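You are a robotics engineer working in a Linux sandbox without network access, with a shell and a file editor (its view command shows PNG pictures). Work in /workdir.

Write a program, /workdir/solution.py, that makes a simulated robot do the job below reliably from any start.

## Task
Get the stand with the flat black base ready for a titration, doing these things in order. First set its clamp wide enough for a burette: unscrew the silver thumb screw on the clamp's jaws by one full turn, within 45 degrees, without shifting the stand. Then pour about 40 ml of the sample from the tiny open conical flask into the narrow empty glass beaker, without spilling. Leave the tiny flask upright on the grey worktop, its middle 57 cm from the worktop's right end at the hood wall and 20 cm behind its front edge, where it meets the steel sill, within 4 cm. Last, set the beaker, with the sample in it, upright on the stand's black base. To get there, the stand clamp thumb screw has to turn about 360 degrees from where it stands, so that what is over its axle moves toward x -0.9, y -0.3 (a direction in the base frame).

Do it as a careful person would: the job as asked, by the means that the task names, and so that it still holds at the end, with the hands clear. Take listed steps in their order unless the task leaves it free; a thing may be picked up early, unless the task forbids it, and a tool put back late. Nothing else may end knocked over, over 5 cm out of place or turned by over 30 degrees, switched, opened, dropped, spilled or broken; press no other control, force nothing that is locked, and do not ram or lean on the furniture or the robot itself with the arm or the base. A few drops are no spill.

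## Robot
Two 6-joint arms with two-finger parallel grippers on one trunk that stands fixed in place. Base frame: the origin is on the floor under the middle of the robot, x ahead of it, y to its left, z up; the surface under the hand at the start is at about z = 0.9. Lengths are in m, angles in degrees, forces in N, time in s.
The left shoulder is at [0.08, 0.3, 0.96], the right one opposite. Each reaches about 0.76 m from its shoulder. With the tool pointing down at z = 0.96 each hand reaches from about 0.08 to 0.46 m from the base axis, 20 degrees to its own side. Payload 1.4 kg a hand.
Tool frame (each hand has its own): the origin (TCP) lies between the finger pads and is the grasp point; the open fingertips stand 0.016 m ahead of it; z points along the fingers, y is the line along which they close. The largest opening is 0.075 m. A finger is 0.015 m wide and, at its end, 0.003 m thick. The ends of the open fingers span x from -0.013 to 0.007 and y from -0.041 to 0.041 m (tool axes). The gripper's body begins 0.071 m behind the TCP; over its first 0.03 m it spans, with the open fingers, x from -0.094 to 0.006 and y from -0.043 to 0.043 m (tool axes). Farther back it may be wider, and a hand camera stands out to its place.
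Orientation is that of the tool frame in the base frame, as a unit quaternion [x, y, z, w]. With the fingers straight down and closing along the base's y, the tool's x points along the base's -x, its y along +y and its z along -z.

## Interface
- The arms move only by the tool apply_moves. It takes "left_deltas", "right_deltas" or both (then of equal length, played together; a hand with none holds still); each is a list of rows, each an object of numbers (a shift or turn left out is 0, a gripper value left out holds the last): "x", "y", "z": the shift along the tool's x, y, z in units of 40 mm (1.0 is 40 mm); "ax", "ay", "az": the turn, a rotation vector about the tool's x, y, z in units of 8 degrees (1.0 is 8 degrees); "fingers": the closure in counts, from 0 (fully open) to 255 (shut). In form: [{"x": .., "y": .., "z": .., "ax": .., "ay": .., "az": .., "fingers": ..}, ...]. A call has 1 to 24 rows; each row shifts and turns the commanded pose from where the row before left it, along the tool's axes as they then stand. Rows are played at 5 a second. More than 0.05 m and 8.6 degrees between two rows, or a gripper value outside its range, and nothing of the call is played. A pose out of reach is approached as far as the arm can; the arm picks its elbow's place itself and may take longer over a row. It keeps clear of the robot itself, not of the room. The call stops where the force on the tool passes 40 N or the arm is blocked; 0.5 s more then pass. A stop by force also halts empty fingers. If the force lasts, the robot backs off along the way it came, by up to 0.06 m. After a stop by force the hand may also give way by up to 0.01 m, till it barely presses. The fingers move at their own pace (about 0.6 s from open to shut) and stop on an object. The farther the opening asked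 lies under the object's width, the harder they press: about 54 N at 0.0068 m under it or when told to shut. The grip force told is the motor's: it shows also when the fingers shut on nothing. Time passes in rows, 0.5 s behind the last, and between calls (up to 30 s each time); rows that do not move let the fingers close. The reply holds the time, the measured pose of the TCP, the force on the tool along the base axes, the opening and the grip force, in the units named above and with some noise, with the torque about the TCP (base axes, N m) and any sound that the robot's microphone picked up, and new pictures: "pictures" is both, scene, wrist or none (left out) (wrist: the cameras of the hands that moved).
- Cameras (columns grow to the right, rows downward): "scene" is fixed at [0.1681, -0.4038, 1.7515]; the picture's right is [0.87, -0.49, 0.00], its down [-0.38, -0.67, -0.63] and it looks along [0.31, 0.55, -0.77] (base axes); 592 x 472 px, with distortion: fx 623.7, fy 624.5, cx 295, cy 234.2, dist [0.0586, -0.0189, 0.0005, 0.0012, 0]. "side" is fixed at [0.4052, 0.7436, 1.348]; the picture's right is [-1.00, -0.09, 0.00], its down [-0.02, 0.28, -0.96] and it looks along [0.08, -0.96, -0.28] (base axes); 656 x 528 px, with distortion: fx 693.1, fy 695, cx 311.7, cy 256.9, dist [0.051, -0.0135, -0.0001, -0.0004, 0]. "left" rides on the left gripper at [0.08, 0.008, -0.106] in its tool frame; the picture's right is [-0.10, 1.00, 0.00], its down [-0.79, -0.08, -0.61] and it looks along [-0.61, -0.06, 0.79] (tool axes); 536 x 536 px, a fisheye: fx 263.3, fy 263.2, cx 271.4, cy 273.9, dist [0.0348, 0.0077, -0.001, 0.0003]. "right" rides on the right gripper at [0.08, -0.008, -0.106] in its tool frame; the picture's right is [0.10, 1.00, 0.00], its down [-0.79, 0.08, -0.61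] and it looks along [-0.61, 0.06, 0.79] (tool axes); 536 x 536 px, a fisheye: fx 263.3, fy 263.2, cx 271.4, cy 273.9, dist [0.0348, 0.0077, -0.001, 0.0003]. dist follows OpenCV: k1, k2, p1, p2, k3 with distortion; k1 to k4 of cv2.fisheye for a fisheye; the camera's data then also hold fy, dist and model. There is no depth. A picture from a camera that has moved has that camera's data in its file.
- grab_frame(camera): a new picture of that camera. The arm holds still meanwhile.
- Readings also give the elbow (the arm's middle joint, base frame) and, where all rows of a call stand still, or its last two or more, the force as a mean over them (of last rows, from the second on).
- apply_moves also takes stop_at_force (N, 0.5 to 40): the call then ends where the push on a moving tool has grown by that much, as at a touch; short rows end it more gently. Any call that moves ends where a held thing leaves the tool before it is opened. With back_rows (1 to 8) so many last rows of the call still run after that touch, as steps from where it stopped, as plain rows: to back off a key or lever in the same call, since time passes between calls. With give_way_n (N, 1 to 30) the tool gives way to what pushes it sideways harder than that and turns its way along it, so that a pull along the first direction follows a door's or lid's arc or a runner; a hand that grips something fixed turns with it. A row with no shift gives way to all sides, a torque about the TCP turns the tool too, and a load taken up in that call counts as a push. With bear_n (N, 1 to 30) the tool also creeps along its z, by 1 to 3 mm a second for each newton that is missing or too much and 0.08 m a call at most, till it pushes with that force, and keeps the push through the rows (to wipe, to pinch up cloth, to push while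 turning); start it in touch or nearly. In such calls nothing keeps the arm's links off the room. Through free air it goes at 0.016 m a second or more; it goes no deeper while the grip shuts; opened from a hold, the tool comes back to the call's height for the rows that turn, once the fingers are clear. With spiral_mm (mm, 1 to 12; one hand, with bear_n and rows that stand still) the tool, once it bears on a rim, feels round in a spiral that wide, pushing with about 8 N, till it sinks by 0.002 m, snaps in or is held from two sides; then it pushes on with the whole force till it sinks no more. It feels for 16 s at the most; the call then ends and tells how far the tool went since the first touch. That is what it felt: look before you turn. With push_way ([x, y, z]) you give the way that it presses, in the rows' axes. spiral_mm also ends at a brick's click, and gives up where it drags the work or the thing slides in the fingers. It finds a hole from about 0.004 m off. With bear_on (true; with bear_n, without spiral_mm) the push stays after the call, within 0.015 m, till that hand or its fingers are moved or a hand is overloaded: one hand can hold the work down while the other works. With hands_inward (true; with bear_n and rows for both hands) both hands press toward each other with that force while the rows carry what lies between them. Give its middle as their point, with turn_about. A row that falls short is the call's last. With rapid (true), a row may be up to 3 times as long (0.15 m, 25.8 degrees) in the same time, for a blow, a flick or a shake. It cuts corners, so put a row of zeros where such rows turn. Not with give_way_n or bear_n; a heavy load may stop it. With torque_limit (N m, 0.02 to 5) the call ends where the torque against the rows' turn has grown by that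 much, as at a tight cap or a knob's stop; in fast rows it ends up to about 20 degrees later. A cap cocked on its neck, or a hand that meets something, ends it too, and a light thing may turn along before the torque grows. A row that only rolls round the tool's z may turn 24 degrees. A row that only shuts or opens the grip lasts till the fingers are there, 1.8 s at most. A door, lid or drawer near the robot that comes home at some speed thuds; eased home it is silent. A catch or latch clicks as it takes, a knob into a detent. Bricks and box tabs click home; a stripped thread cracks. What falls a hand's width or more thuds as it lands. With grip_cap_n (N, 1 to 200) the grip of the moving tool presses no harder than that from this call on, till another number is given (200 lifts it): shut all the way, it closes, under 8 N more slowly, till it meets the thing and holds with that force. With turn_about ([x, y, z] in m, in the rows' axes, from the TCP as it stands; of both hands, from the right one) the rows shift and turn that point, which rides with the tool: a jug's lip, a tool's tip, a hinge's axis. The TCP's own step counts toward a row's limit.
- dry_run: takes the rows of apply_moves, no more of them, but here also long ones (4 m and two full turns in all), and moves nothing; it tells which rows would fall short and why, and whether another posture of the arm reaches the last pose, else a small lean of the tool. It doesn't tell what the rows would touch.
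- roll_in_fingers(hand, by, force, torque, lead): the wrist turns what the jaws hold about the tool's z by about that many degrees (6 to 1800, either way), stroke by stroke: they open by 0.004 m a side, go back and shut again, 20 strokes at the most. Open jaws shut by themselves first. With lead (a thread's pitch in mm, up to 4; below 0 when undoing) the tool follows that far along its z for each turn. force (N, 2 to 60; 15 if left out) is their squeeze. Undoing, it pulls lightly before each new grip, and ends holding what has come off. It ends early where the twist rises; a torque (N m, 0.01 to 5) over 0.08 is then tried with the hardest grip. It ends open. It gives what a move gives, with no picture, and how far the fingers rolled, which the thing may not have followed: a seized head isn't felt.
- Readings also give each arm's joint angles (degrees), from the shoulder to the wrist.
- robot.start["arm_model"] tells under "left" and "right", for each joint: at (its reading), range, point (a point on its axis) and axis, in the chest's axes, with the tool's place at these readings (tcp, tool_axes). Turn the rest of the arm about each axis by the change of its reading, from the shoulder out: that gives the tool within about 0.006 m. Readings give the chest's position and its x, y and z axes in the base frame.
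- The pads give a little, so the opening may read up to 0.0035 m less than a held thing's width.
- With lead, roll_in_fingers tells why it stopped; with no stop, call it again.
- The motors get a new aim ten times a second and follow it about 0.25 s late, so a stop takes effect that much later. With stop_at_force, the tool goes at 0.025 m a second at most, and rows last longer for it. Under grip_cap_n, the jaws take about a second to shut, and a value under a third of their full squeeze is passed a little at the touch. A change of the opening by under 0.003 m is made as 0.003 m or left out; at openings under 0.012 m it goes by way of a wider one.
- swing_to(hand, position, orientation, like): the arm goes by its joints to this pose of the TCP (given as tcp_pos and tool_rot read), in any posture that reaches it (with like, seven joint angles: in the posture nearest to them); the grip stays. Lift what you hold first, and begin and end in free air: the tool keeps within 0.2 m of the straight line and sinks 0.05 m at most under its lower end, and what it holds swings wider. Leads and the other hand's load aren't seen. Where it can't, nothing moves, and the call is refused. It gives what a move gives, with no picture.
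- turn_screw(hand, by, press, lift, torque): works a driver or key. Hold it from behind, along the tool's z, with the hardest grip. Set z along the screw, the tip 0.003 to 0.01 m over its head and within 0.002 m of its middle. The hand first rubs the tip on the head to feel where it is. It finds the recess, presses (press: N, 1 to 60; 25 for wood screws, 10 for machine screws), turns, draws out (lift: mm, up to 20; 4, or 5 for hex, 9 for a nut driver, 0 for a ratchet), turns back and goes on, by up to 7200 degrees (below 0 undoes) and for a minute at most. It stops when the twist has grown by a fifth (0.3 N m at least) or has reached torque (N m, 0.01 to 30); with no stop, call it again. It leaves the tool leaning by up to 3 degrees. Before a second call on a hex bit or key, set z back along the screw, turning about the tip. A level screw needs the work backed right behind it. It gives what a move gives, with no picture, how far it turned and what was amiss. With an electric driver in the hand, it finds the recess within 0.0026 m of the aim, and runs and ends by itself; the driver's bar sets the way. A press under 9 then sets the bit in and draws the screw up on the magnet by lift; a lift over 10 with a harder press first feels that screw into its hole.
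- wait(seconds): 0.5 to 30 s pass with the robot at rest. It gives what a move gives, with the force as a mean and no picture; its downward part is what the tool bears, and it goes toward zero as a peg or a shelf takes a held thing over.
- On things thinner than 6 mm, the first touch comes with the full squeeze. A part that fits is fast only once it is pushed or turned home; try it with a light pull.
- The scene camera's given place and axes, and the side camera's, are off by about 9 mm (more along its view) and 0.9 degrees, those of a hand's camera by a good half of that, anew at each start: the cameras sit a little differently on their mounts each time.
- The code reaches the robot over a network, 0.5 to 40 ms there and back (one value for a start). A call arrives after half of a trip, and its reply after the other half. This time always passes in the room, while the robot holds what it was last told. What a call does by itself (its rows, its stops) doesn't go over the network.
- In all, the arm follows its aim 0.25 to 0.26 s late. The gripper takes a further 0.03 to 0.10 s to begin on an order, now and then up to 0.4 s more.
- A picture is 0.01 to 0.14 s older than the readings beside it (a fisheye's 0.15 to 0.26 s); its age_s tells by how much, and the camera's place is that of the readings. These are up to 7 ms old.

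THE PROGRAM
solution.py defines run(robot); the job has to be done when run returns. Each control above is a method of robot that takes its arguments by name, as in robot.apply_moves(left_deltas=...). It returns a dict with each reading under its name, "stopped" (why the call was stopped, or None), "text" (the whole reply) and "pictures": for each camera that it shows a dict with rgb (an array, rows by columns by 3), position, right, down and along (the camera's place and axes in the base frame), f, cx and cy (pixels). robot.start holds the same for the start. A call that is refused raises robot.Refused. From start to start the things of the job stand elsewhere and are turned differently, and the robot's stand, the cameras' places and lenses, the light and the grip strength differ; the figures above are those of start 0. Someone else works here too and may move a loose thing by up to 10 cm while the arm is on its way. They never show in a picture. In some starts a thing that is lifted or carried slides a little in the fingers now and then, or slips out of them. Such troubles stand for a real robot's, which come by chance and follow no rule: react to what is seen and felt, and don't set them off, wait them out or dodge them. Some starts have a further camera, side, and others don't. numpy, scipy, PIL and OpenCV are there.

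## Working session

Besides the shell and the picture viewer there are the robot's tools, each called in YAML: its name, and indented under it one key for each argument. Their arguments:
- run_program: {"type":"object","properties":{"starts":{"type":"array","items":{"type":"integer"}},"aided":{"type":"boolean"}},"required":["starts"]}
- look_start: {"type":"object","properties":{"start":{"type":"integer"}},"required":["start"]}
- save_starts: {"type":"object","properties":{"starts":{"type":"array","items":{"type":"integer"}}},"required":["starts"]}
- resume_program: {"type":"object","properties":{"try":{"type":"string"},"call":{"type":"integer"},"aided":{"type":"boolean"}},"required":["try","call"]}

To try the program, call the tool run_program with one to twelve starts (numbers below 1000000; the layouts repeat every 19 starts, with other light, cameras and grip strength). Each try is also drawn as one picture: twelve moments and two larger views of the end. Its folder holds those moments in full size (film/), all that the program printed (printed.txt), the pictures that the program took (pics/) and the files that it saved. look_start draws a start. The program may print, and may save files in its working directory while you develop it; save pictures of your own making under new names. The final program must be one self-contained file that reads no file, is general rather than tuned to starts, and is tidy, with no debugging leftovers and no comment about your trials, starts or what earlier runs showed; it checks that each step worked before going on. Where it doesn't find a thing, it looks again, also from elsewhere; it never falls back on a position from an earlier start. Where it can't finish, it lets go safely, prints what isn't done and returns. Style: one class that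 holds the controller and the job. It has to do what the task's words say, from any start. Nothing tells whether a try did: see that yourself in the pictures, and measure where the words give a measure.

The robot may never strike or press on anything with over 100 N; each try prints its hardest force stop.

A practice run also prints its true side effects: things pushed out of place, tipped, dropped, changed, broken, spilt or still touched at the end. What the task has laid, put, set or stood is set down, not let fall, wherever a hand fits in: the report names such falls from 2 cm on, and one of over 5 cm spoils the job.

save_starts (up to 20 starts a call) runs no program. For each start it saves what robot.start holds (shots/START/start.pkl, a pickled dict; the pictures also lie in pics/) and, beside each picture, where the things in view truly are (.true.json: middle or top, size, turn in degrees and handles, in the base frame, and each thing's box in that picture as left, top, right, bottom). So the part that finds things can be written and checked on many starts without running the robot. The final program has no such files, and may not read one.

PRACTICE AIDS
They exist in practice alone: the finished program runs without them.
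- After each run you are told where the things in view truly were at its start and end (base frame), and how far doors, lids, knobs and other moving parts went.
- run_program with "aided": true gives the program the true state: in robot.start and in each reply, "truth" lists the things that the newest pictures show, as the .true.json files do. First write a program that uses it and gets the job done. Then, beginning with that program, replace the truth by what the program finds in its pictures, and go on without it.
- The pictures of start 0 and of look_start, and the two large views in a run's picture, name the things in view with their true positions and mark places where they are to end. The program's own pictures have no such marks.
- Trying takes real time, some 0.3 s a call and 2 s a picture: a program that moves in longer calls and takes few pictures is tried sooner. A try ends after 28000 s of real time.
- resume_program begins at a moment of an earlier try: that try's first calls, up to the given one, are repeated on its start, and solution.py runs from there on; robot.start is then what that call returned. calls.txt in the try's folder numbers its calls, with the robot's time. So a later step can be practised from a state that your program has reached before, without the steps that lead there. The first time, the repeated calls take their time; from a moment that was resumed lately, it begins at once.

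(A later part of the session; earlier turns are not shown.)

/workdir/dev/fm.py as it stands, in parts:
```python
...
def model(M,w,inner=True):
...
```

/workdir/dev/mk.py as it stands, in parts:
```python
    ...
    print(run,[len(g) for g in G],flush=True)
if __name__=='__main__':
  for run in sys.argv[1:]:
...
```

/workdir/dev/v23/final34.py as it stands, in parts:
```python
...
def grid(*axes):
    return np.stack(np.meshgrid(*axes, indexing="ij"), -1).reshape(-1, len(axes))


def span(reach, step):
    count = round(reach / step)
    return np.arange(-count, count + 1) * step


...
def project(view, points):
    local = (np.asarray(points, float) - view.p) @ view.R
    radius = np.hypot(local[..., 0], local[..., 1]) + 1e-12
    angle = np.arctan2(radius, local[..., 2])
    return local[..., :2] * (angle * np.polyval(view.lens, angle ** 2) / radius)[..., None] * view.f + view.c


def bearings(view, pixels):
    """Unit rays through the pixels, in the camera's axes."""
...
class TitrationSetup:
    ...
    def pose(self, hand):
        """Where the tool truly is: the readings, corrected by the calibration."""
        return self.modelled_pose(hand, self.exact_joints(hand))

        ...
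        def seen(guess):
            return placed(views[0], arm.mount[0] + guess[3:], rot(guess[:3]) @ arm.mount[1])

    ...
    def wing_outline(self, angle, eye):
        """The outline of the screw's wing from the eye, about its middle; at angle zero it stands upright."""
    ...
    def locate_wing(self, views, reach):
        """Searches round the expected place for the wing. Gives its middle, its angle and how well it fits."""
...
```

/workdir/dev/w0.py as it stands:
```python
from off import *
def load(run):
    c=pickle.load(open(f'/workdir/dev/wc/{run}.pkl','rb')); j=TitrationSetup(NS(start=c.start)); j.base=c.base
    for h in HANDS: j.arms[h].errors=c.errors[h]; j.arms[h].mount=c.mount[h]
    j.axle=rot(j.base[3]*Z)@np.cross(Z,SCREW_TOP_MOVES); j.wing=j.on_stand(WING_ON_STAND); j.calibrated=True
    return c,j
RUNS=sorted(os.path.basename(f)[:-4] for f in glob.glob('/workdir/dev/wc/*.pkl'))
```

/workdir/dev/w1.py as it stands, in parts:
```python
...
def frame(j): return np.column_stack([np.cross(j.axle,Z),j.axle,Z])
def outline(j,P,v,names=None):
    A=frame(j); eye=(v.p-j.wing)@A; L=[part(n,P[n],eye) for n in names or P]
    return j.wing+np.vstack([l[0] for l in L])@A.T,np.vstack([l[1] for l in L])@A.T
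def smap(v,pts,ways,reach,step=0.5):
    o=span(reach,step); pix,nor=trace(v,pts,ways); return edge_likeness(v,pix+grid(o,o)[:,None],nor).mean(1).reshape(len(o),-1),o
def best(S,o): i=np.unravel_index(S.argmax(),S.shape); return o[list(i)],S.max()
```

View /workdir/pics/a.png

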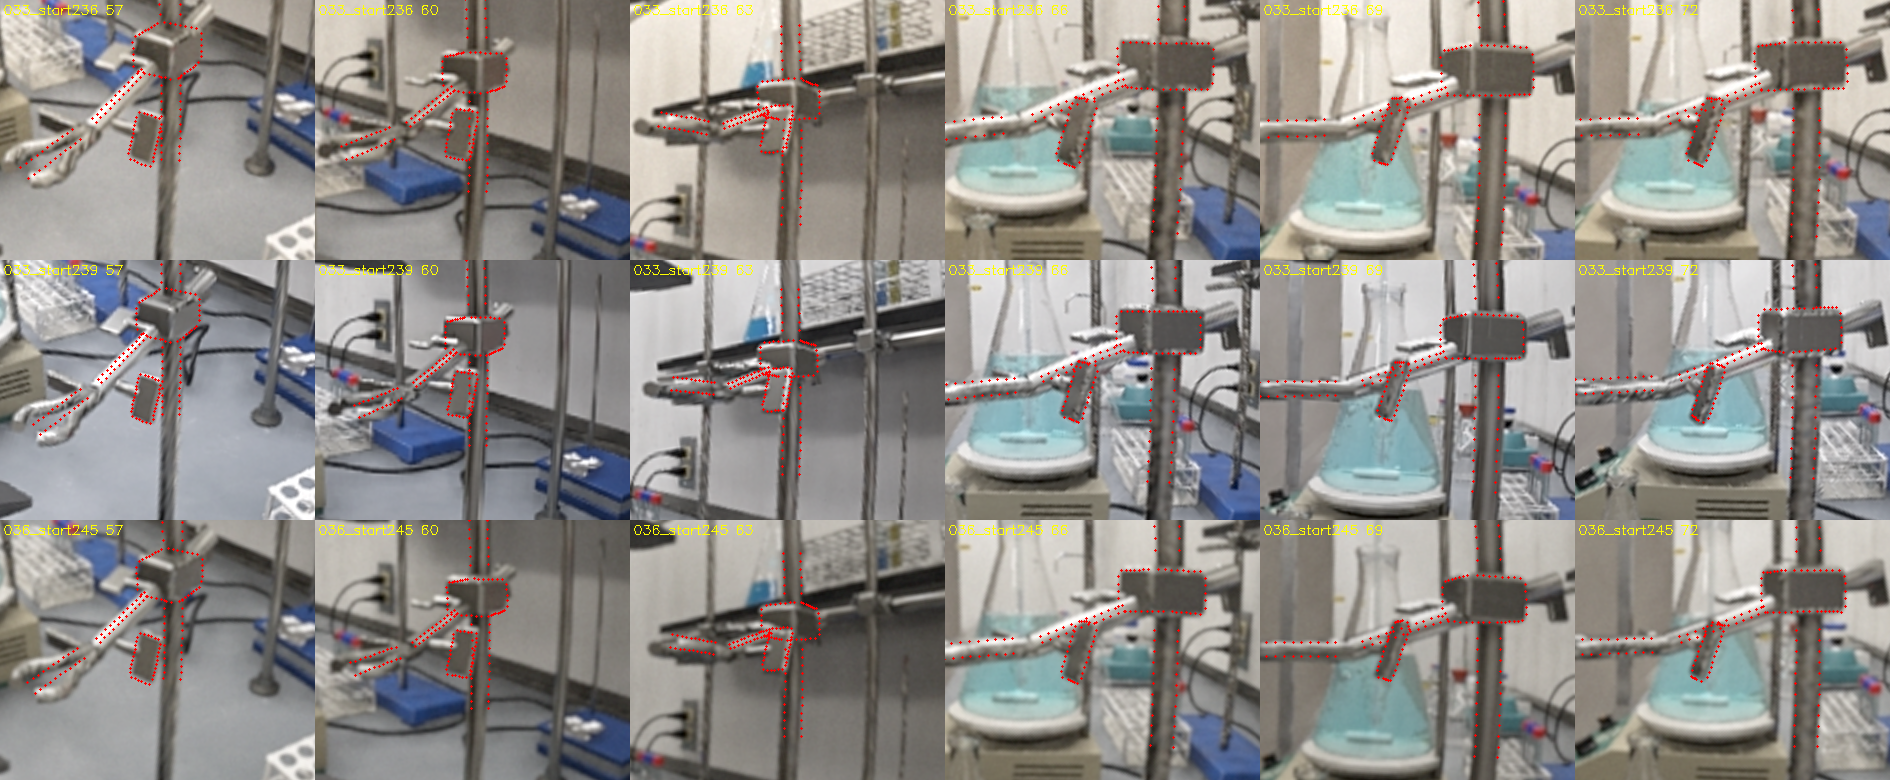

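```bash
cd /workdir/dev; export OMP_NUM_THREADS=1; cat > t95.py <<'EOF'
from w1 import *
import sys
P=pickle.load(open('clamp.pkl','rb'))
P['arm']=[-28.2,-21.5,12.2,4.8,-22,1.6,2.6]
names=sys.argv[1].split(','); quiet=len(sys.argv)>2
M=[]; E=[]
for run in RUNS:
    c,j=load(run); first=None
    for g in c.groups:
        C=[];W=0;L=[]; angles=np.arange(0,180,3)
        for v in g:
            S,o=smap(v,*outline(j,P,v,names),18,1); S=ndimage.gaussian_filter(S,0.5); sh,s=best(S,o)
            far=np.hypot(*(grid(o,o)-sh).T).reshape(S.shape)>4; s2=S[far].max(); M.append((s,s-s2,len(g)==6 and len(C)<3))
            v.c=v.c+sh; S,o=smap(v,*outline(j,P,v,names),1,0.25); sh2,_=best(S,o); v.c=v.c+sh2; C.append(project(v,j.wing))
            w=[]
            for a in angles:
                pts,ways=j.wing_outline(a,v.p); S,o=smap(v,j.wing+pts,ways,1.0); w.append((S-0.02*np.add.outer(o**2,o**2)).max())
            W=W+np.array(w)/len(g); v.c=v.c-sh-sh2; L.append(f'{s:.2f}/{s-s2:.2f}')
        if len(g)==6:
            f=optimize.least_squares(lambda p:np.concatenate([project(v,p)-c for v,c in zip(g,C)]),j.wing,loss='soft_l1'); j.wing=f.x
        O=[]
        for v,cc in list(zip(g,C))[-3:]:
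            ray=v.model[1]@bearings(v,cc); p=v.model[0]; hit=p+ray*((j.wing-p)@j.axle)/(ray@j.axle); O+=list(((hit-j.wing)@frame(j))[[0,2]]*1000)
        a=angles[W.argmax()]; d=np.abs((angles-a+90)%180-90); rival=W[d>20].max()
        true=g[-1].true; err=None if true is None else (a-160-true+90)%180-90
        E.append((np.nan if err is None else err,W.max(),W.max()-rival))
        if not quiet or (err is not None and abs(err)>7) or W.max()-rival<0.1: print(run,g[0].call,len(g),'angle',a,'err',None if err is None else round(err),f'{W.max():.2f} margin {W.max()-rival:.2f}',np.round(O,1),*L[-3:])
M=np.array(M); E=np.array(E)
for k in (0,1): print('far' if k else 'near',np.percentile(M[M[:,2]==k,:2],[0,1,5,50],axis=0).T)
print('angle err',np.nanpercentile(E[:,0],[0,5,50,95,100]),'score',np.percentile(E[:,1],[0,5,50]),'margin',np.percentile(E[:,2],[0,5,50]),len(E))
EOF
(python3 t95.py boss,rod,jaw > /tmp/a.txt & python3 t95.py boss,rod,jaw,arm q > /tmp/b.txt; wait); grep -E "start(225|238|245|239)" /tmp/a.txt | head -50; tail -5 /tmp/a.txt; echo; cat /tmp/b.txt
```

```text
029_start225 57 6 angle 162 err 2 0.55 margin 0.12 [-2.6  0.2 -0.5  0.5  2.2  2. ] 0.59/0.08 0.65/0.13 0.62/0.16
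029_start225 84 3 angle 33 err 1 0.52 margin 0.19 [-3.1 -0.1 -1.4  1.   1.4  0.9] 0.54/0.05 0.63/0.08 0.58/0.13
029_start225 95 6 angle 33 err 1 0.53 margin 0.19 [-2.3 -0.8 -0.8  0.3  1.8  0.4] 0.59/0.11 0.62/0.14 0.56/0.09
029_start225 125 3 angle 105 err -15 0.47 margin 0.05 [-2.8 -0.2 -0.8  0.5  1.1  0.3] 0.53/0.05 0.65/0.08 0.54/0.08
029_start225 142 3 angle 150 err -23 0.43 margin 0.08 [-2.4 -0.8 -0.2  0.5  1.5  0.4] 0.54/0.03 0.63/0.10 0.57/0.11
029_start225 162 3 angle 108 err -12 0.44 margin 0.04 [-2.3 -0.3 -0.8  0.4  1.2  0.4] 0.51/0.04 0.62/0.08 0.53/0.13
029_start225 179 3 angle 141 err -17 0.49 margin 0.09 [-2.2 -0.1 -0.5  0.8  1.3  0.7] 0.54/0.04 0.59/0.09 0.54/0.12
030_start225 57 6 angle 162 err 2 0.54 margin 0.11 [-2.1  0.1 -0.3  0.8  2.9  1. ] 0.56/0.09 0.63/0.11 0.61/0.13
030_start225 84 3 angle 81 err 1 0.60 margin 0.19 [-3.  -0.4 -1.3  1.2  1.6  1.5] 0.56/0.07 0.62/0.09 0.59/0.15
030_start225 101 3 angle 105 err -15 0.42 margin 0.05 [-10.2  -1.1  -1.    1.    1.3   1.3] 0.51/0.02 0.62/0.11 0.54/0.10
031_start225 57 6 angle 162 err 2 0.57 margin 0.15 [-2.4 -0.6 -0.7  0.5  1.8  1.1] 0.58/0.08 0.65/0.18 0.59/0.13
031_start225 84 3 angle 60 err 3 0.58 margin 0.21 [-3.2  0.  -1.4  1.   0.8  1.2] 0.55/0.05 0.60/0.09 0.54/0.07
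031_start225 102 3 angle 117 err -3 0.47 margin 0.06 [-3.   0.  -1.2  0.7  0.9  1.1] 0.51/0.04 0.63/0.10 0.54/0.06
031_start225 123 3 angle 15 err 2 0.55 margin 0.17 [-2.3 -0.5  0.1  1.   1.1  1.1] 0.53/0.05 0.59/0.09 0.56/0.09
031_start225 134 6 angle 9 err -4 0.49 margin 0.13 [-1.4 -0.8 -0.5  0.7  1.6  0.6] 0.62/0.14 0.65/0.16 0.61/0.14
031_start225 166 3 angle 102 err -17 0.42 margin 0.02 [-1.  -0.1 -0.2  0.7  1.5  0.8] 0.55/0.04 0.61/0.08 0.54/0.10
031_start225 183 3 angle 132 err -22 0.42 margin 0.05 [-1.7 -0.7  1.3  0.7  1.2  1. ] 0.50/0.02 0.62/0.11 0.54/0.05
032_start225 57 6 angle 159 err -1 0.60 margin 0.18 [-2.6 -0.4 -1.1  0.6  1.2  0.8] 0.60/0.14 0.65/0.16 0.60/0.13
032_start225 89 3 angle 102 err -18 0.45 margin 0.05 [-2.1 -0.1 -1.3  0.3  0.1  0.3] 0.56/0.12 0.65/0.08 0.53/0.02
032_start225 108 3 angle 135 err -20 0.49 margin 0.07 [-3.2 -0.2 -1.2  0.3  0.3  0.7] 0.50/0.06 0.63/0.07 0.56/0.02
032_start225 125 3 angle 141 err -20 0.48 margin 0.05 [-3.  -0.9 -1.6  0.4  0.3  0.5] 0.48/0.05 0.64/0.07 0.55/0.02
032_start225 136 6 angle 156 err -5 0.52 margin 0.08 [-1.2 -0.3 -0.7 -0.   1.   0.2] 0.58/0.12 0.65/0.08 0.60/0.09
032_start225 166 3 angle 108 err -11 0.46 margin 0.09 [-1.5 -0.9 -0.6  0.4  0.5 -0.1] 0.50/0.05 0.60/0.05 0.52/0.07
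032_start225 183 3 angle 141 err -20 0.48 margin 0.05 [-1.9 -0.5 -0.7  0.2  0.5  0.3] 0.49/0.05 0.60/0.06 0.53/0.05
033_start238 57 6 angle 159 err None 0.58 margin 0.15 [-2.3 -0.  -0.8  1.7  1.7  1.2] 0.58/0.10 0.62/0.13 0.56/0.11
033_start238 82 3 angle 168 err None 0.58 margin 0.19 [-3.2  0.6 -2.   2.   0.4  0.8] 0.48/0.07 0.63/0.06 0.53/0.06
033_start238 93 6 angle 168 err None 0.66 margin 0.24 [-1.6  0.2  0.2  0.8  1.3  0.9] 0.59/0.11 0.59/0.11 0.57/0.12
033_start238 120 3 angle 60 err None 0.47 margin 0.04 [-10.   -2.4  -0.8   1.1   0.4  -0.2] 0.49/0.00 0.60/0.09 0.51/0.08
033_start238 138 3 angle 108 err None 0.48 margin 0.08 [-2.   0.4 -1.1 -0.2  0.3 -0.1] 0.47/0.08 0.62/0.09 0.51/0.04
033_start238 155 3 angle 162 err None 0.55 margin 0.11 [-1.2  0.  -1.3  0.8  0.3 -0.5] 0.47/0.07 0.61/0.09 0.53/0.08
033_start238 175 3 angle 108 err None 0.48 margin 0.08 [-2.   0.6 -0.8 -0.2  0.2 -0.4] 0.48/0.08 0.59/0.08 0.53/0.06
033_start238 196 3 angle 159 err None 0.64 margin 0.20 [-2.4 -0.1 -0.9  0.6  0.4  0.2] 0.46/0.05 0.61/0.09 0.50/0.01
033_start239 57 6 angle 153 err None 0.52 margin 0.05 [-1.  -1.1  0.   0.5  1.1  1.3] 0.58/0.07 0.63/0.07 0.56/0.00
033_start239 85 3 angle 105 err None 0.43 margin 0.04 [-0.5  0.1  0.6  0.5  0.4 -0.8] 0.53/0.12 0.63/0.07 0.51/0.07
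033_start239 104 3 angle 150 err None 0.49 margin 0.01 [ 1.  -1.   0.2  0.9  1.2 -0.7] 0.47/0.02 0.61/0.03 0.49/0.05
033_start239 124 3 angle 102 err None 0.42 margin 0.05 [-0.1 -0.9  1.   1.   0.5 -0.5] 0.51/0.10 0.62/0.06 0.50/0.08
033_start239 143 3 angle 138 err None 0.48 margin 0.09 [-0.2 -1.1  0.3  0.8  0.8 -0.5] 0.48/0.04 0.61/0.07 0.49/0.07
036_start245 57 6 angle 159 err -1 0.60 margin 0.17 [-3.2  2.5 -1.3  3.   2.9  2.8] 0.59/0.07 0.60/0.11 0.60/0.07
036_start245 84 3 angle 87 err -10 0.43 margin 0.04 [-3.7  0.  -1.3  1.7  1.7  1.7] 0.51/0.03 0.58/0.06 0.50/0.05
036_start245 101 3 angle 108 err -14 0.38 margin 0.05 [-3.7  1.7 -1.5  1.6  1.9  1.7] 0.52/0.12 0.60/0.09 0.47/0.05
036_start245 118 3 angle 102 err -19 0.35 margin 0.04 [-3.9  2.2 -1.5  1.6  3.3  1.6] 0.52/0.10 0.55/0.03 0.49/0.09
036_start245 129 6 angle 114 err -7 0.47 margin 0.07 [-2.   1.   0.6  1.3  2.9  2.1] 0.60/0.11 0.64/0.08 0.60/0.07
036_start245 156 3 angle 168 err -1 0.42 margin 0.02 [-2.  -0.1  0.2  1.5  4.2  0.8] 0.49/0.03 0.56/0.06 0.48/0.02
036_start245 174 3 angle 111 err -10 0.36 margin 0.05 [-2.3  1.1 -0.5  1.1  2.3  1. ] 0.52/0.08 0.54/0.03 0.46/0.05
036_start245 191 3 angle 111 err -11 0.35 margin 0.04 [-2.   1.3 -0.4  1.1  2.   1. ] 0.56/0.12 0.58/0.05 0.48/0.06
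036_start245 202 6 angle 114 err -8 0.46 margin 0.06 [-1.9 -0.3 -0.1  0.1  1.9  0.8] 0.58/0.07 0.62/0.08 0.62/0.09
near [[0.4358 0.4545 0.4805 0.5639]
 [0.0002 0.0022 0.0121 0.0674]]
far [[0.3812 0.3848 0.3972 0.4947]
 [0.     0.0006 0.003  0.0421]]
angle err [-22.9  -19.86  -4.     2.84  10.5 ] score [0.3506 0.4045 0.4816] margin [0.0029 0.0244 0.0847] 204

029_start221 87 3 angle 108 err -13 0.44 margin 0.08 [-1.7 -1.7 -0.8 -1.  -1.7 -0.3] 0.54/0.03 0.62/0.06 0.51/0.03
029_start221 106 3 angle 168 err -3 0.38 margin 0.04 [-0.9 -2.3 -0.5 -0.9 -1.1 -0.5] 0.54/0.04 0.60/0.06 0.52/0.02
029_start221 126 3 angle 99 err -22 0.43 margin 0.08 [-2.4 -2.2 -0.7 -0.8 -1.  -0.1] 0.54/0.01 0.61/0.06 0.56/0.07
029_start221 143 3 angle 138 err -17 0.35 margin 0.02 [-1.5 -2.3 -0.8 -1.1 -1.1 -0.2] 0.56/0.01 0.59/0.04 0.53/0.03
029_start223 87 3 angle 105 err -16 0.46 margin 0.04 [-2.   0.7 -0.9 -0.5 -1.2 -0.5] 0.57/0.03 0.59/0.02 0.53/0.02
029_start223 104 3 angle 171 err 0 0.51 margin 0.09 [-1.9  0.6 -0.6 -0.5 -1.   0.9] 0.57/0.06 0.59/0.05 0.47/0.02
029_start223 124 3 angle 108 err -14 0.43 margin 0.07 [-1.7 -2.6  0.9 -0.4 -1.5 -0.4] 0.54/0.00 0.61/0.02 0.52/0.04
029_start223 141 3 angle 141 err -10 0.50 margin 0.14 [-2.3 -0.6 -0.9 -0.5 -1.   0.9] 0.55/0.05 0.58/0.06 0.50/0.04
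029_start224 87 3 angle 108 err -13 0.45 margin 0.09 [-1.6  0.3 -0.7 -0.3  0.8 -0.7] 0.51/0.05 0.63/0.07 0.54/0.05
029_start224 124 3 angle 108 err -12 0.50 margin 0.12 [-1.7  0.5 -0.5 -0.6  0.8 -0.7] 0.53/0.06 0.65/0.07 0.56/0.11
029_start225 125 3 angle 108 err -12 0.45 margin 0.02 [-1.6  0.4 -0.5  0.9  1.2  0.6] 0.55/0.05 0.65/0.03 0.54/0.07
029_start225 142 3 angle 150 err -23 0.42 margin 0.05 [-1.2 -0.1  0.1  1.   1.6  0.5] 0.54/0.03 0.60/0.03 0.55/0.09
029_start225 162 3 angle 108 err -12 0.43 margin 0.02 [-2.3 -0.1 -0.5  1.1  1.4  0.6] 0.53/0.04 0.63/0.05 0.53/0.09
029_start225 179 3 angle 144 err -14 0.48 margin 0.11 [-1.7  0.1 -0.3  1.5  1.5  0.4] 0.54/0.02 0.59/0.05 0.54/0.06
030_start207 85 3 angle 117 err -3 0.54 margin 0.10 [-3.1  0.1 -1.4  1.2  0.4  0.4] 0.57/0.03 0.62/0.04 0.56/0.08
030_start211 87 3 angle 117 err -3 0.43 margin 0.06 [-0.7  0.5 -0.1  1.3 -0.8 -1.1] 0.55/0.04 0.68/0.09 0.56/0.05
030_start219 82 3 angle 48 err 2 0.50 margin 0.07 [-2.   0.5 -1.4  0.2  0.5  0.5] 0.53/0.01 0.51/0.01 0.54/0.10
030_start219 93 6 angle 54 err 8 0.49 margin 0.19 [-0.5  0.9  0.2  1.2  1.6  0.1] 0.59/0.10 0.57/0.03 0.61/0.13
030_start219 121 3 angle 105 err -16 0.44 margin 0.06 [-0.5  1.3 -0.7  0.7  1.1  0.4] 0.48/0.02 0.55/0.03 0.53/0.08
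030_start219 138 3 angle 159 err -19 0.47 margin 0.04 [-1.4  0.7 -0.2  0.7  1.   0.3] 0.51/0.03 0.55/0.01 0.52/0.08
030_start219 156 3 angle 117 err -3 0.51 margin 0.09 [-1.8  0.7  1.4  1.4  0.8  0.3] 0.53/0.03 0.58/0.03 0.53/0.10
030_start219 173 3 angle 105 err -11 0.49 margin 0.13 [-1.7  0.6 -0.7  2.3  0.8  0.3] 0.50/0.03 0.57/0.01 0.54/0.11
030_start219 250 3 angle 132 err -20 0.40 margin 0.03 [-0.5 -2.8  1.6  1.   1.1 -0.4] 0.51/0.02 0.53/0.04 0.54/0.05
030_start220 57 6 angle 150 err -10 0.47 margin 0.06 [-1.2  0.2 -0.5  0.1  0.4 -1.8] 0.60/0.05 0.62/0.12 0.62/0.05
030_start220 87 3 angle 111 err -9 0.45 margin 0.11 [-1.3  0.3  0.   1.8  0.6 -1.6] 0.54/0.05 0.59/0.05 0.54/0.07
030_start220 104 3 angle 165 err -14 0.42 margin 0.06 [-1.4  0.5 -0.1 -0.3  0.3 -1.6] 0.58/0.05 0.54/0.02 0.55/0.05
030_start220 122 3 angle 111 err -10 0.45 margin 0.07 [-1.3  0.3 -0.6  1.6  0.5 -1.8] 0.54/0.05 0.59/0.04 0.56/0.04
030_start220 139 3 angle 102 err -19 0.51 margin 0.07 [-1.1 -0.2  4.1  0.3  0.5 -0.1] 0.60/0.07 0.57/0.01 0.55/0.07
030_start220 177 3 angle 174 err 2 0.51 margin 0.08 [-0.8  0.6  1.7  1.6  0.6  0.4] 0.56/0.05 0.57/0.04 0.53/0.06
030_start223 101 3 angle 117 err -3 0.49 margin 0.07 [-1.7  1.  -0.8  0.8 -0.9  1.9] 0.57/0.03 0.57/0.02 0.50/0.06
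030_start223 118 3 angle 174 err 2 0.40 margin 0.08 [-1.9  1.  -1.1  0.2 -1.3  0.6] 0.56/0.01 0.58/0.04 0.48/0.03
030_start223 140 3 angle 120 err 0 0.47 margin 0.02 [-2.8  1.2 -1.7  0.3 -0.7  2.3] 0.57/0.02 0.59/0.01 0.59/0.09
030_start223 157 3 angle 99 err -5 0.51 margin 0.09 [-2.6  0.5 -1.6  0.6 -0.7  2. ] 0.57/0.06 0.60/0.01 0.56/0.05
030_start223 195 3 angle 99 err -22 0.39 margin 0.02 [-2.1 -0.2 -0.9  0.1 -0.3  0.3] 0.55/0.02 0.58/0.04 0.51/0.03
030_start223 214 3 angle 144 err -19 0.42 margin 0.05 [-0.6  0.9  0.   0.  -0.1  0.3] 0.55/0.03 0.56/0.02 0.51/0.02
030_start225 101 3 angle 105 err -15 0.46 margin 0.06 [-2.3  1.5 -1.2  0.   1.   0.6] 0.53/0.02 0.65/0.10 0.56/0.12
031_start219 85 3 angle 117 err -4 0.48 margin 0.06 [-2.4  2.8 -0.9  3.6  2.4  1.5] 0.50/0.04 0.58/0.01 0.53/0.09
031_start219 102 3 angle 99 err -21 0.47 margin 0.11 [-1.7  0.6  2.7  2.1  2.4  3. ] 0.54/0.03 0.55/0.00 0.56/0.13
031_start219 196 3 angle 105 err -12 0.47 margin 0.10 [-2.   1.6 -0.6  0.2  1.1 -0.2] 0.48/0.02 0.57/0.01 0.54/0.09
031_start225 102 3 angle 114 err -6 0.49 margin 0.05 [-2.1 -0.  -1.2  0.7  0.9  1.3] 0.53/0.02 0.64/0.08 0.57/0.08
031_start225 123 3 angle 15 err 2 0.44 margin 0.05 [-2.2 -0.3 -1.3 -0.5  0.9  1.5] 0.54/0.04 0.58/0.04 0.54/0.07
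031_start225 166 3 angle 117 err -2 0.44 margin 0.05 [-1.5 -0.   1.1  0.7  1.4  0.2] 0.57/0.02 0.63/0.09 0.55/0.10
031_start225 183 3 angle 135 err -19 0.46 margin 0.04 [-0.5 -0.2  1.2  0.7  2.3  1. ] 0.54/0.04 0.61/0.07 0.52/0.03
031_start229 87 3 angle 105 err -15 0.46 margin 0.04 [-1.6  1.8 -0.4  1.   0.5  0.5] 0.56/0.08 0.61/0.03 0.56/0.08
031_start229 111 3 angle 48 err 20 0.43 margin 0.01 [-1.3  1.5  2.2  0.8  0.7  0.8] 0.56/0.07 0.61/0.04 0.52/0.03
031_start229 150 3 angle 105 err -17 0.46 margin 0.03 [-0.4  0.7 -0.6  0.1 -1.   1.1] 0.53/0.07 0.63/0.04 0.56/0.09
031_start229 169 3 angle 168 err 0 0.52 margin 0.08 [ 0.  -0.   1.2 -0.1  0.8 -0.3] 0.55/0.02 0.61/0.05 0.53/0.05
031_start230 87 3 angle 123 err 2 0.44 margin 0.00 [ 0.5  1.1 -0.2  0.9 -0.3  0.3] 0.51/0.07 0.64/0.04 0.57/0.08
031_start231 85 3 angle 123 err 2 0.48 margin 0.06 [-1.3  1.2 -0.1 -1.2  0.  -0.4] 0.59/0.05 0.65/0.06 0.59/0.10
031_start231 144 3 angle 108 err -12 0.48 margin 0.10 [-0.5  0.8 -0.2  1.1  0.4 -0.8] 0.58/0.06 0.66/0.07 0.57/0.07
031_start231 179 3 angle 105 err -16 0.45 margin 0.07 [-0.9  1.4 -0.4 -0.   0.2 -0.8] 0.60/0.05 0.63/0.04 0.56/0.07
031_start232 86 3 angle 102 err -20 0.54 margin 0.04 [-0.7  0.8  1.5  0.9 -0.2  0.6] 0.54/0.02 0.60/0.03 0.59/0.08
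031_start232 103 3 angle 117 err 3 0.50 margin 0.07 [-1.   0.5  0.1  1.2 -0.2  0.6] 0.55/0.02 0.60/0.02 0.57/0.06
031_start232 141 3 angle 111 err 3 0.50 margin 0.08 [-0.5  0.1  0.2 -0.1  0.   0.6] 0.57/0.03 0.58/0.02 0.58/0.10
031_start232 179 3 angle 102 err -14 0.47 margin 0.13 [-0.1 -1.3  0.7 -1.2 -0.3 -1.6] 0.54/0.03 0.66/0.11 0.55/0.03
031_start232 217 3 angle 102 err -14 0.49 margin 0.13 [-0.2 -3.3  0.4  0.5  1.  -0.5] 0.59/0.03 0.66/0.07 0.48/0.02
031_start232 279 3 angle 105 err -17 0.47 margin 0.04 [-0.6 -2.5 -0.3  0.4 -0.7  0.2] 0.54/0.02 0.64/0.11 0.51/0.04
031_start232 296 3 angle 132 err -21 0.48 margin 0.08 [-1.  -0.3 -0.   0.6 -1.1 -1.3] 0.54/0.04 0.64/0.11 0.50/0.04
032_start225 89 3 angle 120 err 0 0.48 margin 0.03 [-2.1  0.1 -1.2  0.6  0.2  1.2] 0.58/0.13 0.64/0.08 0.55/0.03
032_start225 108 3 angle 135 err -20 0.50 margin 0.08 [-3.1 -0.3 -1.1 -0.7  0.1  0.5] 0.51/0.05 0.62/0.06 0.55/0.03
032_start225 125 3 angle 141 err -20 0.48 margin 0.04 [-3.1 -0.5 -1.7 -0.8  0.5  0.1] 0.50/0.05 0.61/0.03 0.54/0.03
032_start225 136 6 angle 156 err -5 0.52 margin 0.08 [-1.4 -0.1 -0.8 -0.   0.8  0.2] 0.58/0.11 0.63/0.08 0.57/0.04
032_start225 166 3 angle 117 err -2 0.47 margin 0.09 [-1.7  0.4 -0.8  0.8  0.2 -0.2] 0.53/0.06 0.62/0.04 0.55/0.07
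032_start225 183 3 angle 162 err 1 0.53 margin 0.05 [-2.  -0.4 -0.9  0.5  0.4  1.4] 0.51/0.10 0.58/0.03 0.52/0.02
032_start229 57 6 angle 162 err 2 0.56 margin 0.08 [-0.9 -0.1  0.6  0.9  1.1  2.1] 0.56/0.05 0.62/0.07 0.62/0.04
032_start229 104 3 angle 144 err -19 0.50 margin 0.02 [-0.5  1.   0.5  1.1  0.3  0.5] 0.53/0.08 0.59/0.02 0.56/0.06
032_start229 126 3 angle 120 err 0 0.46 margin 0.06 [-0.3  3.4 -0.1  0.9  1.2  0.7] 0.52/0.03 0.58/0.03 0.59/0.06
032_start229 143 3 angle 135 err -19 0.51 margin 0.04 [-0.5  0.8 -0.2  1.   1.4  1. ] 0.51/0.06 0.59/0.02 0.56/0.08
032_start232 85 3 angle 120 err -1 0.53 margin 0.05 [-1.4  1.1  0.7  0.8 -0.4 -0. ] 0.54/0.09 0.63/0.05 0.52/0.02
032_start232 107 3 angle 45 err 2 0.50 margin 0.08 [-1.5  0.3  0.9  0.8  3.7  0.3] 0.53/0.03 0.56/0.02 0.46/0.00
032_start232 183 3 angle 105 err -15 0.44 margin 0.06 [-0.2  0.7 -0.   0.7 -0.3 -1. ] 0.53/0.06 0.59/0.05 0.50/0.03
032_start232 255 3 angle 162 err 4 0.41 margin 0.05 [-1.1 -0.6 -1.  -0.8  3.1 -0.9] 0.52/0.01 0.56/0.00 0.48/0.00
032_start233 87 3 angle 102 err -16 0.48 margin 0.07 [-1.9  1.5 -0.6  0.4 -0.3  0.3] 0.52/0.03 0.62/0.04 0.57/0.09
032_start233 104 3 angle 159 err 1 0.47 margin 0.04 [-2.4  0.2  0.4  0.5 -0.5 -1.1] 0.51/0.06 0.51/0.00 0.56/0.05
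032_start233 121 3 angle 150 err -13 0.45 margin 0.10 [-2.4  0.6 -0.6  0.4 -0.3 -0.7] 0.53/0.03 0.53/0.00 0.55/0.03
032_start233 180 3 angle 99 err -20 0.46 margin 0.08 [ 0.4  1.   4.7 -0.7  0.8  0.4] 0.58/0.09 0.53/0.00 0.57/0.04
032_start233 197 3 angle 93 err -12 0.49 margin 0.05 [-0.8  0.4  2.4  0.5  0.3 -0.9] 0.51/0.03 0.57/0.01 0.58/0.08
032_start233 235 3 angle 108 err -10 0.40 margin 0.05 [-1.2  0.3 -0.5 -1.   0.2 -0.8] 0.55/0.08 0.57/0.01 0.61/0.11
032_start234 86 3 angle 102 err -18 0.41 margin 0.06 [-1.   1.1 -0.7 -0.6  0.2 -1.4] 0.50/0.04 0.64/0.09 0.59/0.06
032_start234 143 3 angle 105 err -16 0.46 margin 0.08 [0.8 2.2 0.3 0.4 0.8 0.8] 0.53/0.07 0.65/0.07 0.58/0.08
032_start234 164 3 angle 150 err -20 0.43 margin 0.05 [ 0.4  1.4  0.1  0.3  0.6 -0.2] 0.51/0.11 0.55/0.01 0.56/0.05
032_start234 186 3 angle 102 err -20 0.39 margin 0.09 [ 0.1  1.7  0.1  0.6  0.6 -0.2] 0.56/0.12 0.63/0.05 0.60/0.07
032_start234 206 3 angle 126 err 3 0.43 margin 0.03 [-0.3  1.4 -0.   0.6  0.5 -0.1] 0.52/0.00 0.65/0.07 0.57/0.06
032_start234 246 3 angle 138 err -22 0.43 margin 0.09 [-0.4 -0.3 -0.1 -0.6  0.3 -1.3] 0.50/0.01 0.52/0.02 0.54/0.07
033_start235 85 3 angle 102 err None 0.45 margin 0.04 [-1.1  0.4 -0.7  1.1 -0.1 -1.3] 0.52/0.09 0.67/0.07 0.56/0.04
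033_start235 102 3 angle 168 err None 0.52 margin 0.09 [-1.1  0.4 -1.   0.9 -0.2 -1.4] 0.51/0.08 0.64/0.03 0.54/0.06
033_start235 120 3 angle 111 err None 0.46 margin 0.09 [-0.8  0.4 -0.8  0.9 -0.3 -1.3] 0.51/0.08 0.64/0.04 0.56/0.05
033_start235 137 3 angle 150 err None 0.47 margin 0.05 [-1.3  0.2 -0.5 -0.3  0.1 -0.9] 0.53/0.10 0.64/0.07 0.54/0.04
033_start236 85 3 angle 108 err None 0.48 margin 0.10 [-1.8 -0.4 -1.3 -0.6 -0.7 -0.7] 0.54/0.09 0.63/0.09 0.57/0.10
033_start236 137 3 angle 108 err None 0.46 margin 0.06 [-2.  -0.4 -1.3 -0.8 -0.8 -0.6] 0.51/0.07 0.64/0.08 0.57/0.10
033_start236 156 3 angle 135 err None 0.47 margin 0.07 [-2.1 -0.3 -1.3 -0.9 -0.4 -0.7] 0.52/0.08 0.62/0.04 0.54/0.08
033_start237 85 3 angle 102 err None 0.46 margin 0.05 [-1.8  0.5 -1.4  0.3 -0.4 -1.7] 0.52/0.10 0.62/0.06 0.55/0.06
033_start237 124 3 angle 114 err None 0.42 margin 0.04 [-1.8  0.3  3.2 -0.6  0.1 -1.2] 0.54/0.11 0.58/0.00 0.58/0.05
033_start238 120 3 angle 60 err None 0.54 margin 0.10 [-2.3 -0.2 -1.3  0.7 -0.3 -0.7] 0.52/0.06 0.60/0.07 0.52/0.05
033_start238 138 3 angle 120 err None 0.50 margin 0.03 [-2.3 -0.1 -2.1  0.6 -0.3 -0.7] 0.49/0.08 0.64/0.08 0.53/0.07
033_start239 85 3 angle 117 err None 0.46 margin 0.07 [-0.2  0.7 -0.1 -0.2  0.   0. ] 0.55/0.12 0.64/0.05 0.54/0.08
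033_start239 104 3 angle 174 err None 0.55 margin 0.06 [ 1.2 -0.1  0.  -0.1  1.1 -0.4] 0.49/0.04 0.61/0.04 0.51/0.05
033_start239 124 3 angle 102 err None 0.42 margin 0.05 [-0.3 -0.6  0.8  1.3  0.6 -1. ] 0.53/0.11 0.64/0.07 0.53/0.06
033_start239 143 3 angle 141 err None 0.47 margin 0.04 [ 0.  -0.4 -0.1 -0.3  0.4  1.5] 0.48/0.03 0.60/0.05 0.49/0.02
033_start240 139 3 angle 108 err None 0.41 margin 0.04 [-1.2  0.5 -1.3 -0.1 -0.6 -0.8] 0.58/0.12 0.63/0.03 0.56/0.05
036_start245 84 3 angle 84 err -13 0.41 margin 0.04 [-3.8 -0.1 -1.3  1.5  1.7  1.5] 0.54/0.01 0.58/0.02 0.51/0.05
036_start245 101 3 angle 123 err 1 0.37 margin 0.04 [-3.8  2.8 -1.5  1.6  1.8  1.6] 0.54/0.12 0.60/0.04 0.49/0.05
036_start245 118 3 angle 108 err -13 0.37 margin 0.06 [-3.9  3.  -1.6  1.6  3.4  2.1] 0.54/0.08 0.57/0.01 0.49/0.04
036_start245 156 3 angle 147 err -22 0.39 margin 0.02 [-2.3 -1.1 -0.3  0.3  1.5 -0.4] 0.51/0.03 0.54/0.02 0.47/0.01
036_start245 174 3 angle 111 err -10 0.39 margin 0.05 [-2.7  1.8 -0.9  0.2  3.5  0.6] 0.54/0.08 0.56/0.02 0.48/0.03
036_start245 191 3 angle 105 err -17 0.39 margin 0.02 [-2.3  1.7 -0.8  0.4  1.5 -0.2] 0.55/0.08 0.59/0.05 0.51/0.06
036_start245 202 6 angle 114 err -8 0.47 margin 0.07 [-2.   0.1 -0.4  0.1  1.7  0.7] 0.57/0.08 0.62/0.09 0.60/0.09
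near [[0.4619 0.4826 0.4993 0.5719]
 [0.0007 0.0034 0.0126 0.0576]]
far [[0.4316 0.4429 0.4634 0.5148]
 [0.0002 0.0071 0.0187 0.0571]]
angle err [-22.9  -19.8   -2.     3.12  19.5 ] score [0.3548 0.4043 0.5076] margin [0.0019 0.0268 0.1047] 204
```

```bash
cd /workdir/dev; export OMP_NUM_THREADS=1; cat > t96.py <<'EOF'
# precompute score maps for all cached views about the expected wing
from w1 import *
import sys
P=pickle.load(open('clamp.pkl','rb')); P['arm']=[-28.2,-21.5,12.2,4.8,-22,1.6,2.6]
for run in RUNS[int(sys.argv[1])::2]:
    c,j=load(run); G=[]
    m,a,s=j.locate_wing(c.groups[0],0.008); j.wing=m
    for g in c.groups:
        H=[]
        for v in g:
            d=NS(call=v.call,true=v.true,p=v.p,R=v.R,f=v.f,c=v.c,lens=v.lens,model=v.model)
            d.S={n:smap(v,*outline(j,P,v,[n]),20)[0].astype(np.float32) for n in P}
            W=[]
            for a in np.arange(0,180,5):
                pts,ways=j.wing_outline(a,v.p); W.append(smap(v,j.wing+pts,ways,20)[0])
            d.W=np.float32(W); H.append(d)
        G.append(H)
    pickle.dump(NS(wing=j.wing,A=frame(j),groups=G),open(f'wc/maps/{run}.pkl','wb'))
EOF
mkdir -p wc/maps; time (python3 t96.py 0 & python3 t96.py 1; wait)
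cat > t97.py <<'EOF'
from off import *
import sys
D={os.path.basename(f)[:-4]:pickle.load(open(f,'rb')) for f in sorted(glob.glob('wc/maps/*.pkl'))}
def dil(M,r,cost):
    n=span(r,0.5); M=ndimage.grey_dilation(M,structure=(-cost*n**2)[None,:,None]); return ndimage.grey_dilation(M,structure=(-cost*n**2)[None,None,:])
def locate(wing0,wing,views,reach,ws,parts,rs=1.0,slack=2.5,cost=0.012):
    angles,shifts=np.arange(0,180,5),grid(*[span(reach,0.001)]*3); total=np.zeros((36,1))-0.03*(shifts**2).sum(1)/reach**2
    for v in views:
        S=np.mean([v.S[n] for n in parts],0)[None]
        M=dil(v.W+ws*dil(S,rs,0.03),slack,cost)
        moved=project(v,wing+shifts)-project(v,wing0); cc,rr=np.clip(np.int32(np.round(2*(moved+20))).T,0,80); total+=M[:,cc,rr]/len(views)
    a,s=np.unravel_index(total.argmax(),total.shape); T=total.max(1); d=np.abs((angles-angles[a]+90)%180-90)
    return wing+shifts[s],angles[a],T.max(),T.max()-T[d>20].max()
def test(label,pick,reach,ws,parts=('boss','rod','jaw'),**k):
    E=[]
    for run,c in D.items():
        wing=c.wing
        for g in c.groups:
            V=pick(g)
            if V and g[-1].true is not None:
                m,a,s,mg=locate(c.wing,wing,V,reach,ws,parts,**k); E.append(((a-160-g[-1].true+90)%180-90,s,mg,np.linalg.norm(m-wing)*1000))
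            if len(g)==6: wing=locate(c.wing,wing,g,0.006,ws,parts,**k)[0]
    E=np.array(E); print(f'{label:22s} n {len(E)} err',np.percentile(E[:,0],[0,5,50,95,100]).round(),'>12:',(np.abs(E[:,0])>12).sum(),'score',np.percentile(E[:,1],[0,50]).round(2),'margin',np.percentile(E[:,2],[0,10,50]).round(2),'shift',np.percentile(E[:,3],[50,100]).round(1),flush=True)
near=lambda g:g if len(g)==3 else None; six=lambda g:g if len(g)==6 else None; far=lambda g:g[:3] if len(g)==6 else None
if __name__=='__main__':
  if sys.argv[1]=='0':
    test('near',near,0.003,0); test('near+s',near,0.003,1); test('near+s all',near,0.003,1,('boss','rod','jaw','arm')); test('near+.5s',near,0.003,0.5,rs=1.5)
  else:
    test('six',six,0.008,0); test('six+s',six,0.008,1); test('six+s all',six,0.008,1,('boss','rod','jaw','arm')); test('far',far,0.003,0); test('far+s',far,0.003,1); test('far+s all',far,0.003,1,('boss','rod','jaw','arm'))
EOF
time (python3 t97.py 0 & python3 t97.py 1; wait)
```

```text
Still running in the background as job /tmp/bash_jobs.1000/19c92a761db6 (pid 10835).
```

```bash
cat /tmp/bash_jobs.1000/19c92a761db6/stdout; tail -12 /tmp/bash_jobs.1000/19c92a761db6/stderr
```

```text
six                    n 49 err [-5. -3.  0.  3. 27.] >12: 1 score [0.52 0.63] margin [0.03 0.09 0.15] shift [1.  8.7]
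near                   n 120 err [-15.  -3.  -0.   3.   4.] >12: 1 score [0.43 0.61] margin [0.   0.1  0.16] shift [1.4 3.7]
near+s                 n 120 err [-16.  -5.  -0.   3.   4.] >12: 1 score [0.86 1.1 ] margin [0.02 0.11 0.18] shift [1.4 3.2]
six+s                  n 49 err [-5. -3.  0.  2.  9.] >12: 0 score [1.05 1.17] margin [0.15 0.18 0.22] shift [1.  2.4]
near+s all             n 120 err [-16.  -5.  -0.   3.   4.] >12: 1 score [0.91 1.13] margin [0.01 0.12 0.18] shift [1.4 3.2]
six+s all              n 49 err [-5. -3.  0.  2.  4.] >12: 0 score [1.06 1.19] margin [0.15 0.18 0.23] shift [1.  2.2]
far                    n 49 err [-12.  -6.   0.   7.   9.] >12: 1 score [0.45 0.63] margin [0.01 0.1  0.15] shift [1. 3.]
near+.5s               n 120 err [-16.  -4.  -0.   3.   5.] >12: 1 score [0.63 0.85] margin [0.04 0.12 0.19] shift [1.4 3.2]
far+s                  n 49 err [-6. -5. -1.  7.  9.] >12: 0 score [0.93 1.12] margin [0.09 0.11 0.17] shift [1.  1.7]
far+s all              n 49 err [-6. -5.  0.  7.  9.] >12: 0 score [0.97 1.17] margin [0.1  0.11 0.17] shift [1.  1.7]

real	10m3.224s
user	17m10.129s
sys	0m2.501s

real	0m30.159s
user	0m35.747s
sys	0m3.755s
```

```bash
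cd /workdir/dev; export OMP_NUM_THREADS=1; cat > t98.py <<'EOF'
from t97 import *
ALL=('boss','rod','jaw','arm'); o=span(20,0.5); seen=set()
for run,c in D.items():
    if run[-3:] in seen: continue
    seen.add(run[-3:]); g=c.groups[0]; wing,a,s,mg=locate(c.wing,c.wing,g,0.006,1,ALL); out=[]
    def offs(v,a,pose):
        M=v.W[a//5]+dil(np.mean([v.S[n] for n in ALL],0)[None],1.0,0.03)[0]
        at=project(v,wing)-project(v,c.wing); M=M-0.002*np.add.outer((o-at[0])**2,(o-at[1])**2); i=np.unravel_index(M.argmax(),M.shape); pix=project(v,c.wing)+o[list(i)]
        ray=pose[1]@bearings(v,pix); p=pose[0]; hit=p+ray*((wing-p)@c.A[:,1])/(ray@c.A[:,1]); return ((hit-wing)@c.A)[[0,2]]*1000
    nxt=c.groups[1]; a2=locate(c.wing,wing,nxt,0.003,1,ALL)[1]
    print(run[-3:],'adj',np.ravel([offs(v,a,(v.p,v.R)) for v in g[3:]]).round(1),'model',np.ravel([offs(v,a,v.model) for v in g[3:]]).round(1),'next',np.ravel([offs(v,a2,(v.p,v.R)) for v in nxt[-3:]]).round(1))
EOF
python3 t98.py
```

```text
221 adj [-0.5 -0.5  0.6  0.7 -0.5 -0. ] model [-1.  -0.3  0.4 -0.1 -0.3  0.4] next [-0.7  0.5  0.3 -0.3 -0.4  0.8]
223 adj [-0.7 -0.4 -0.3  0.3  0.   0.9] model [-1.  -0.  -0.1  0.3 -0.4  0.9] next [-1.9  0.1 -1.   1.4  0.   1.3]
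224 adj [-0.5  0.3  0.  -0.   0.4  0. ] model [-1.4  0.5  0.3  0.6  1.   0.2] next [-1.3  0.6 -0.3  0.5  0.6  1. ]
225 adj [-3.9 -0.7 -1.8 -0.1  1.3  0. ] model [-4.3 -0.5 -1.3  0.4  1.9  1.4] next [-3.9  0.2 -2.1  0.7  0.8  1.6]
207 adj [-1.2 -0.4 -0.3  0.3  0.3  0.7] model [-2.4  0.4 -0.4  1.   1.5  1.8] next [-2.4  0.5 -0.8  1.4  1.2  2.1]
211 adj [-0.4 -0.5  0.2  1.2 -0.4  0.4] model [-0.4 -0.4  0.3  1.3 -0.1  0.2] next [ 0.2  0.6  0.8  1.5 -0.6  1. ]
219 adj [-1.1 -1.2  0.  -0.   0.2  0.7] model [-0.9  0.4  0.4  1.2  1.8  1.4] next [-2.1  0.3 -1.   1.1  0.8  1.7]
220 adj [-0.8 -0.9 -0.4  0.3 -0.5 -0.1] model [-1.6 -1.2 -0.7  0.3 -0.1 -1. ] next [-1.4 -0.4 -0.3  0.9  0.2 -0.7]
229 adj [-0.9  0.3  0.   1.  -0.5  1. ] model [-1.4  0.9  0.1  1.6  0.2  1.8] next [-1.8  2.9 -0.9  1.8 -0.2  2. ]
230 adj [ 0.  -0.   0.3  0.6 -0.5  0.7] model [-0.7 -0.1  0.6  1.2 -0.3  0.9] next [0.4 1.8 0.4 1.4 0.2 1. ]
231 adj [ 0.5  0.1 -0.6 -0.6  0.4  0.4] model [0.1 0.1 0.1 0.3 0.4 0.3] next [-0.1  0.8  0.5  0.9 -0.2  0.6]
232 adj [-0.2 -0.3  0.3  0.  -0.9 -0. ] model [-0.1  0.6  1.   1.   0.3  1.2] next [-0.3  1.5  1.4  1.3  0.   1.7]
233 adj [-0.6 -0.3  0.4 -0.5 -0.4  0.8] model [-1.8  0.3  0.2  0.5  0.6  0.7] next [-2.1  1.5 -0.9  0.5 -0.8  2. ]
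234 adj [-0.1 -0.1 -0.   0.3 -0.4  0.1] model [-0.8  1.   0.4  1.3  0.2  1.2] next [-1.2  1.5  0.   1.7 -0.7  1.4]
235 adj [ 0.  -0.   0.3  0.  -0.2  0.2] model [-0.6  0.1  0.2  0.1 -0.2  0.4] next [-0.7  0.5 -0.1  1.1 -0.2  0.6]
236 adj [ 0.  -0.7 -0.3  0.2  0.2  0.6] model [-0.9 -0.4  0.1  0.2  0.3  1. ] next [-0.6  0.1  0.2  1.   0.2  0.9]
237 adj [-0.9 -0.5  0.3  0.3  0.5 -0.4] model [-0.9 -0.9  0.4 -0.   0.4  0.4] next [-1.7  1.2 -1.   0.5  0.   0. ]
238 adj [-1.5 -0.4 -0.9  0.5  1.   0.7] model [-2.5  1.  -0.2  1.2  2.2  1.6] next [-2.8  0.6 -0.4  1.3  1.8  1.4]
239 adj [-0.3 -0.3 -0.3  0.6 -0.4  0.1] model [-0.6 -0.5  0.1  1.1  0.4  0.6] next [-0.4  0.9  0.5  1.5 -0.7  1.1]
240 adj [-0.   0.4 -0.3 -0.  -0.2  1. ] model [-0.7  0.1  0.4 -0.3 -0.4  1.2] next [ 0.3  1.6  0.3 -0.5 -1.   1.3]
245 adj [-1.5 -0.8 -0.9 -0.1  0.7 -0.2] model [-3.4  1.3 -1.3  2.8  2.7  2.8] next [-3.2  2.1 -0.8  3.1  1.5  3.5]
```

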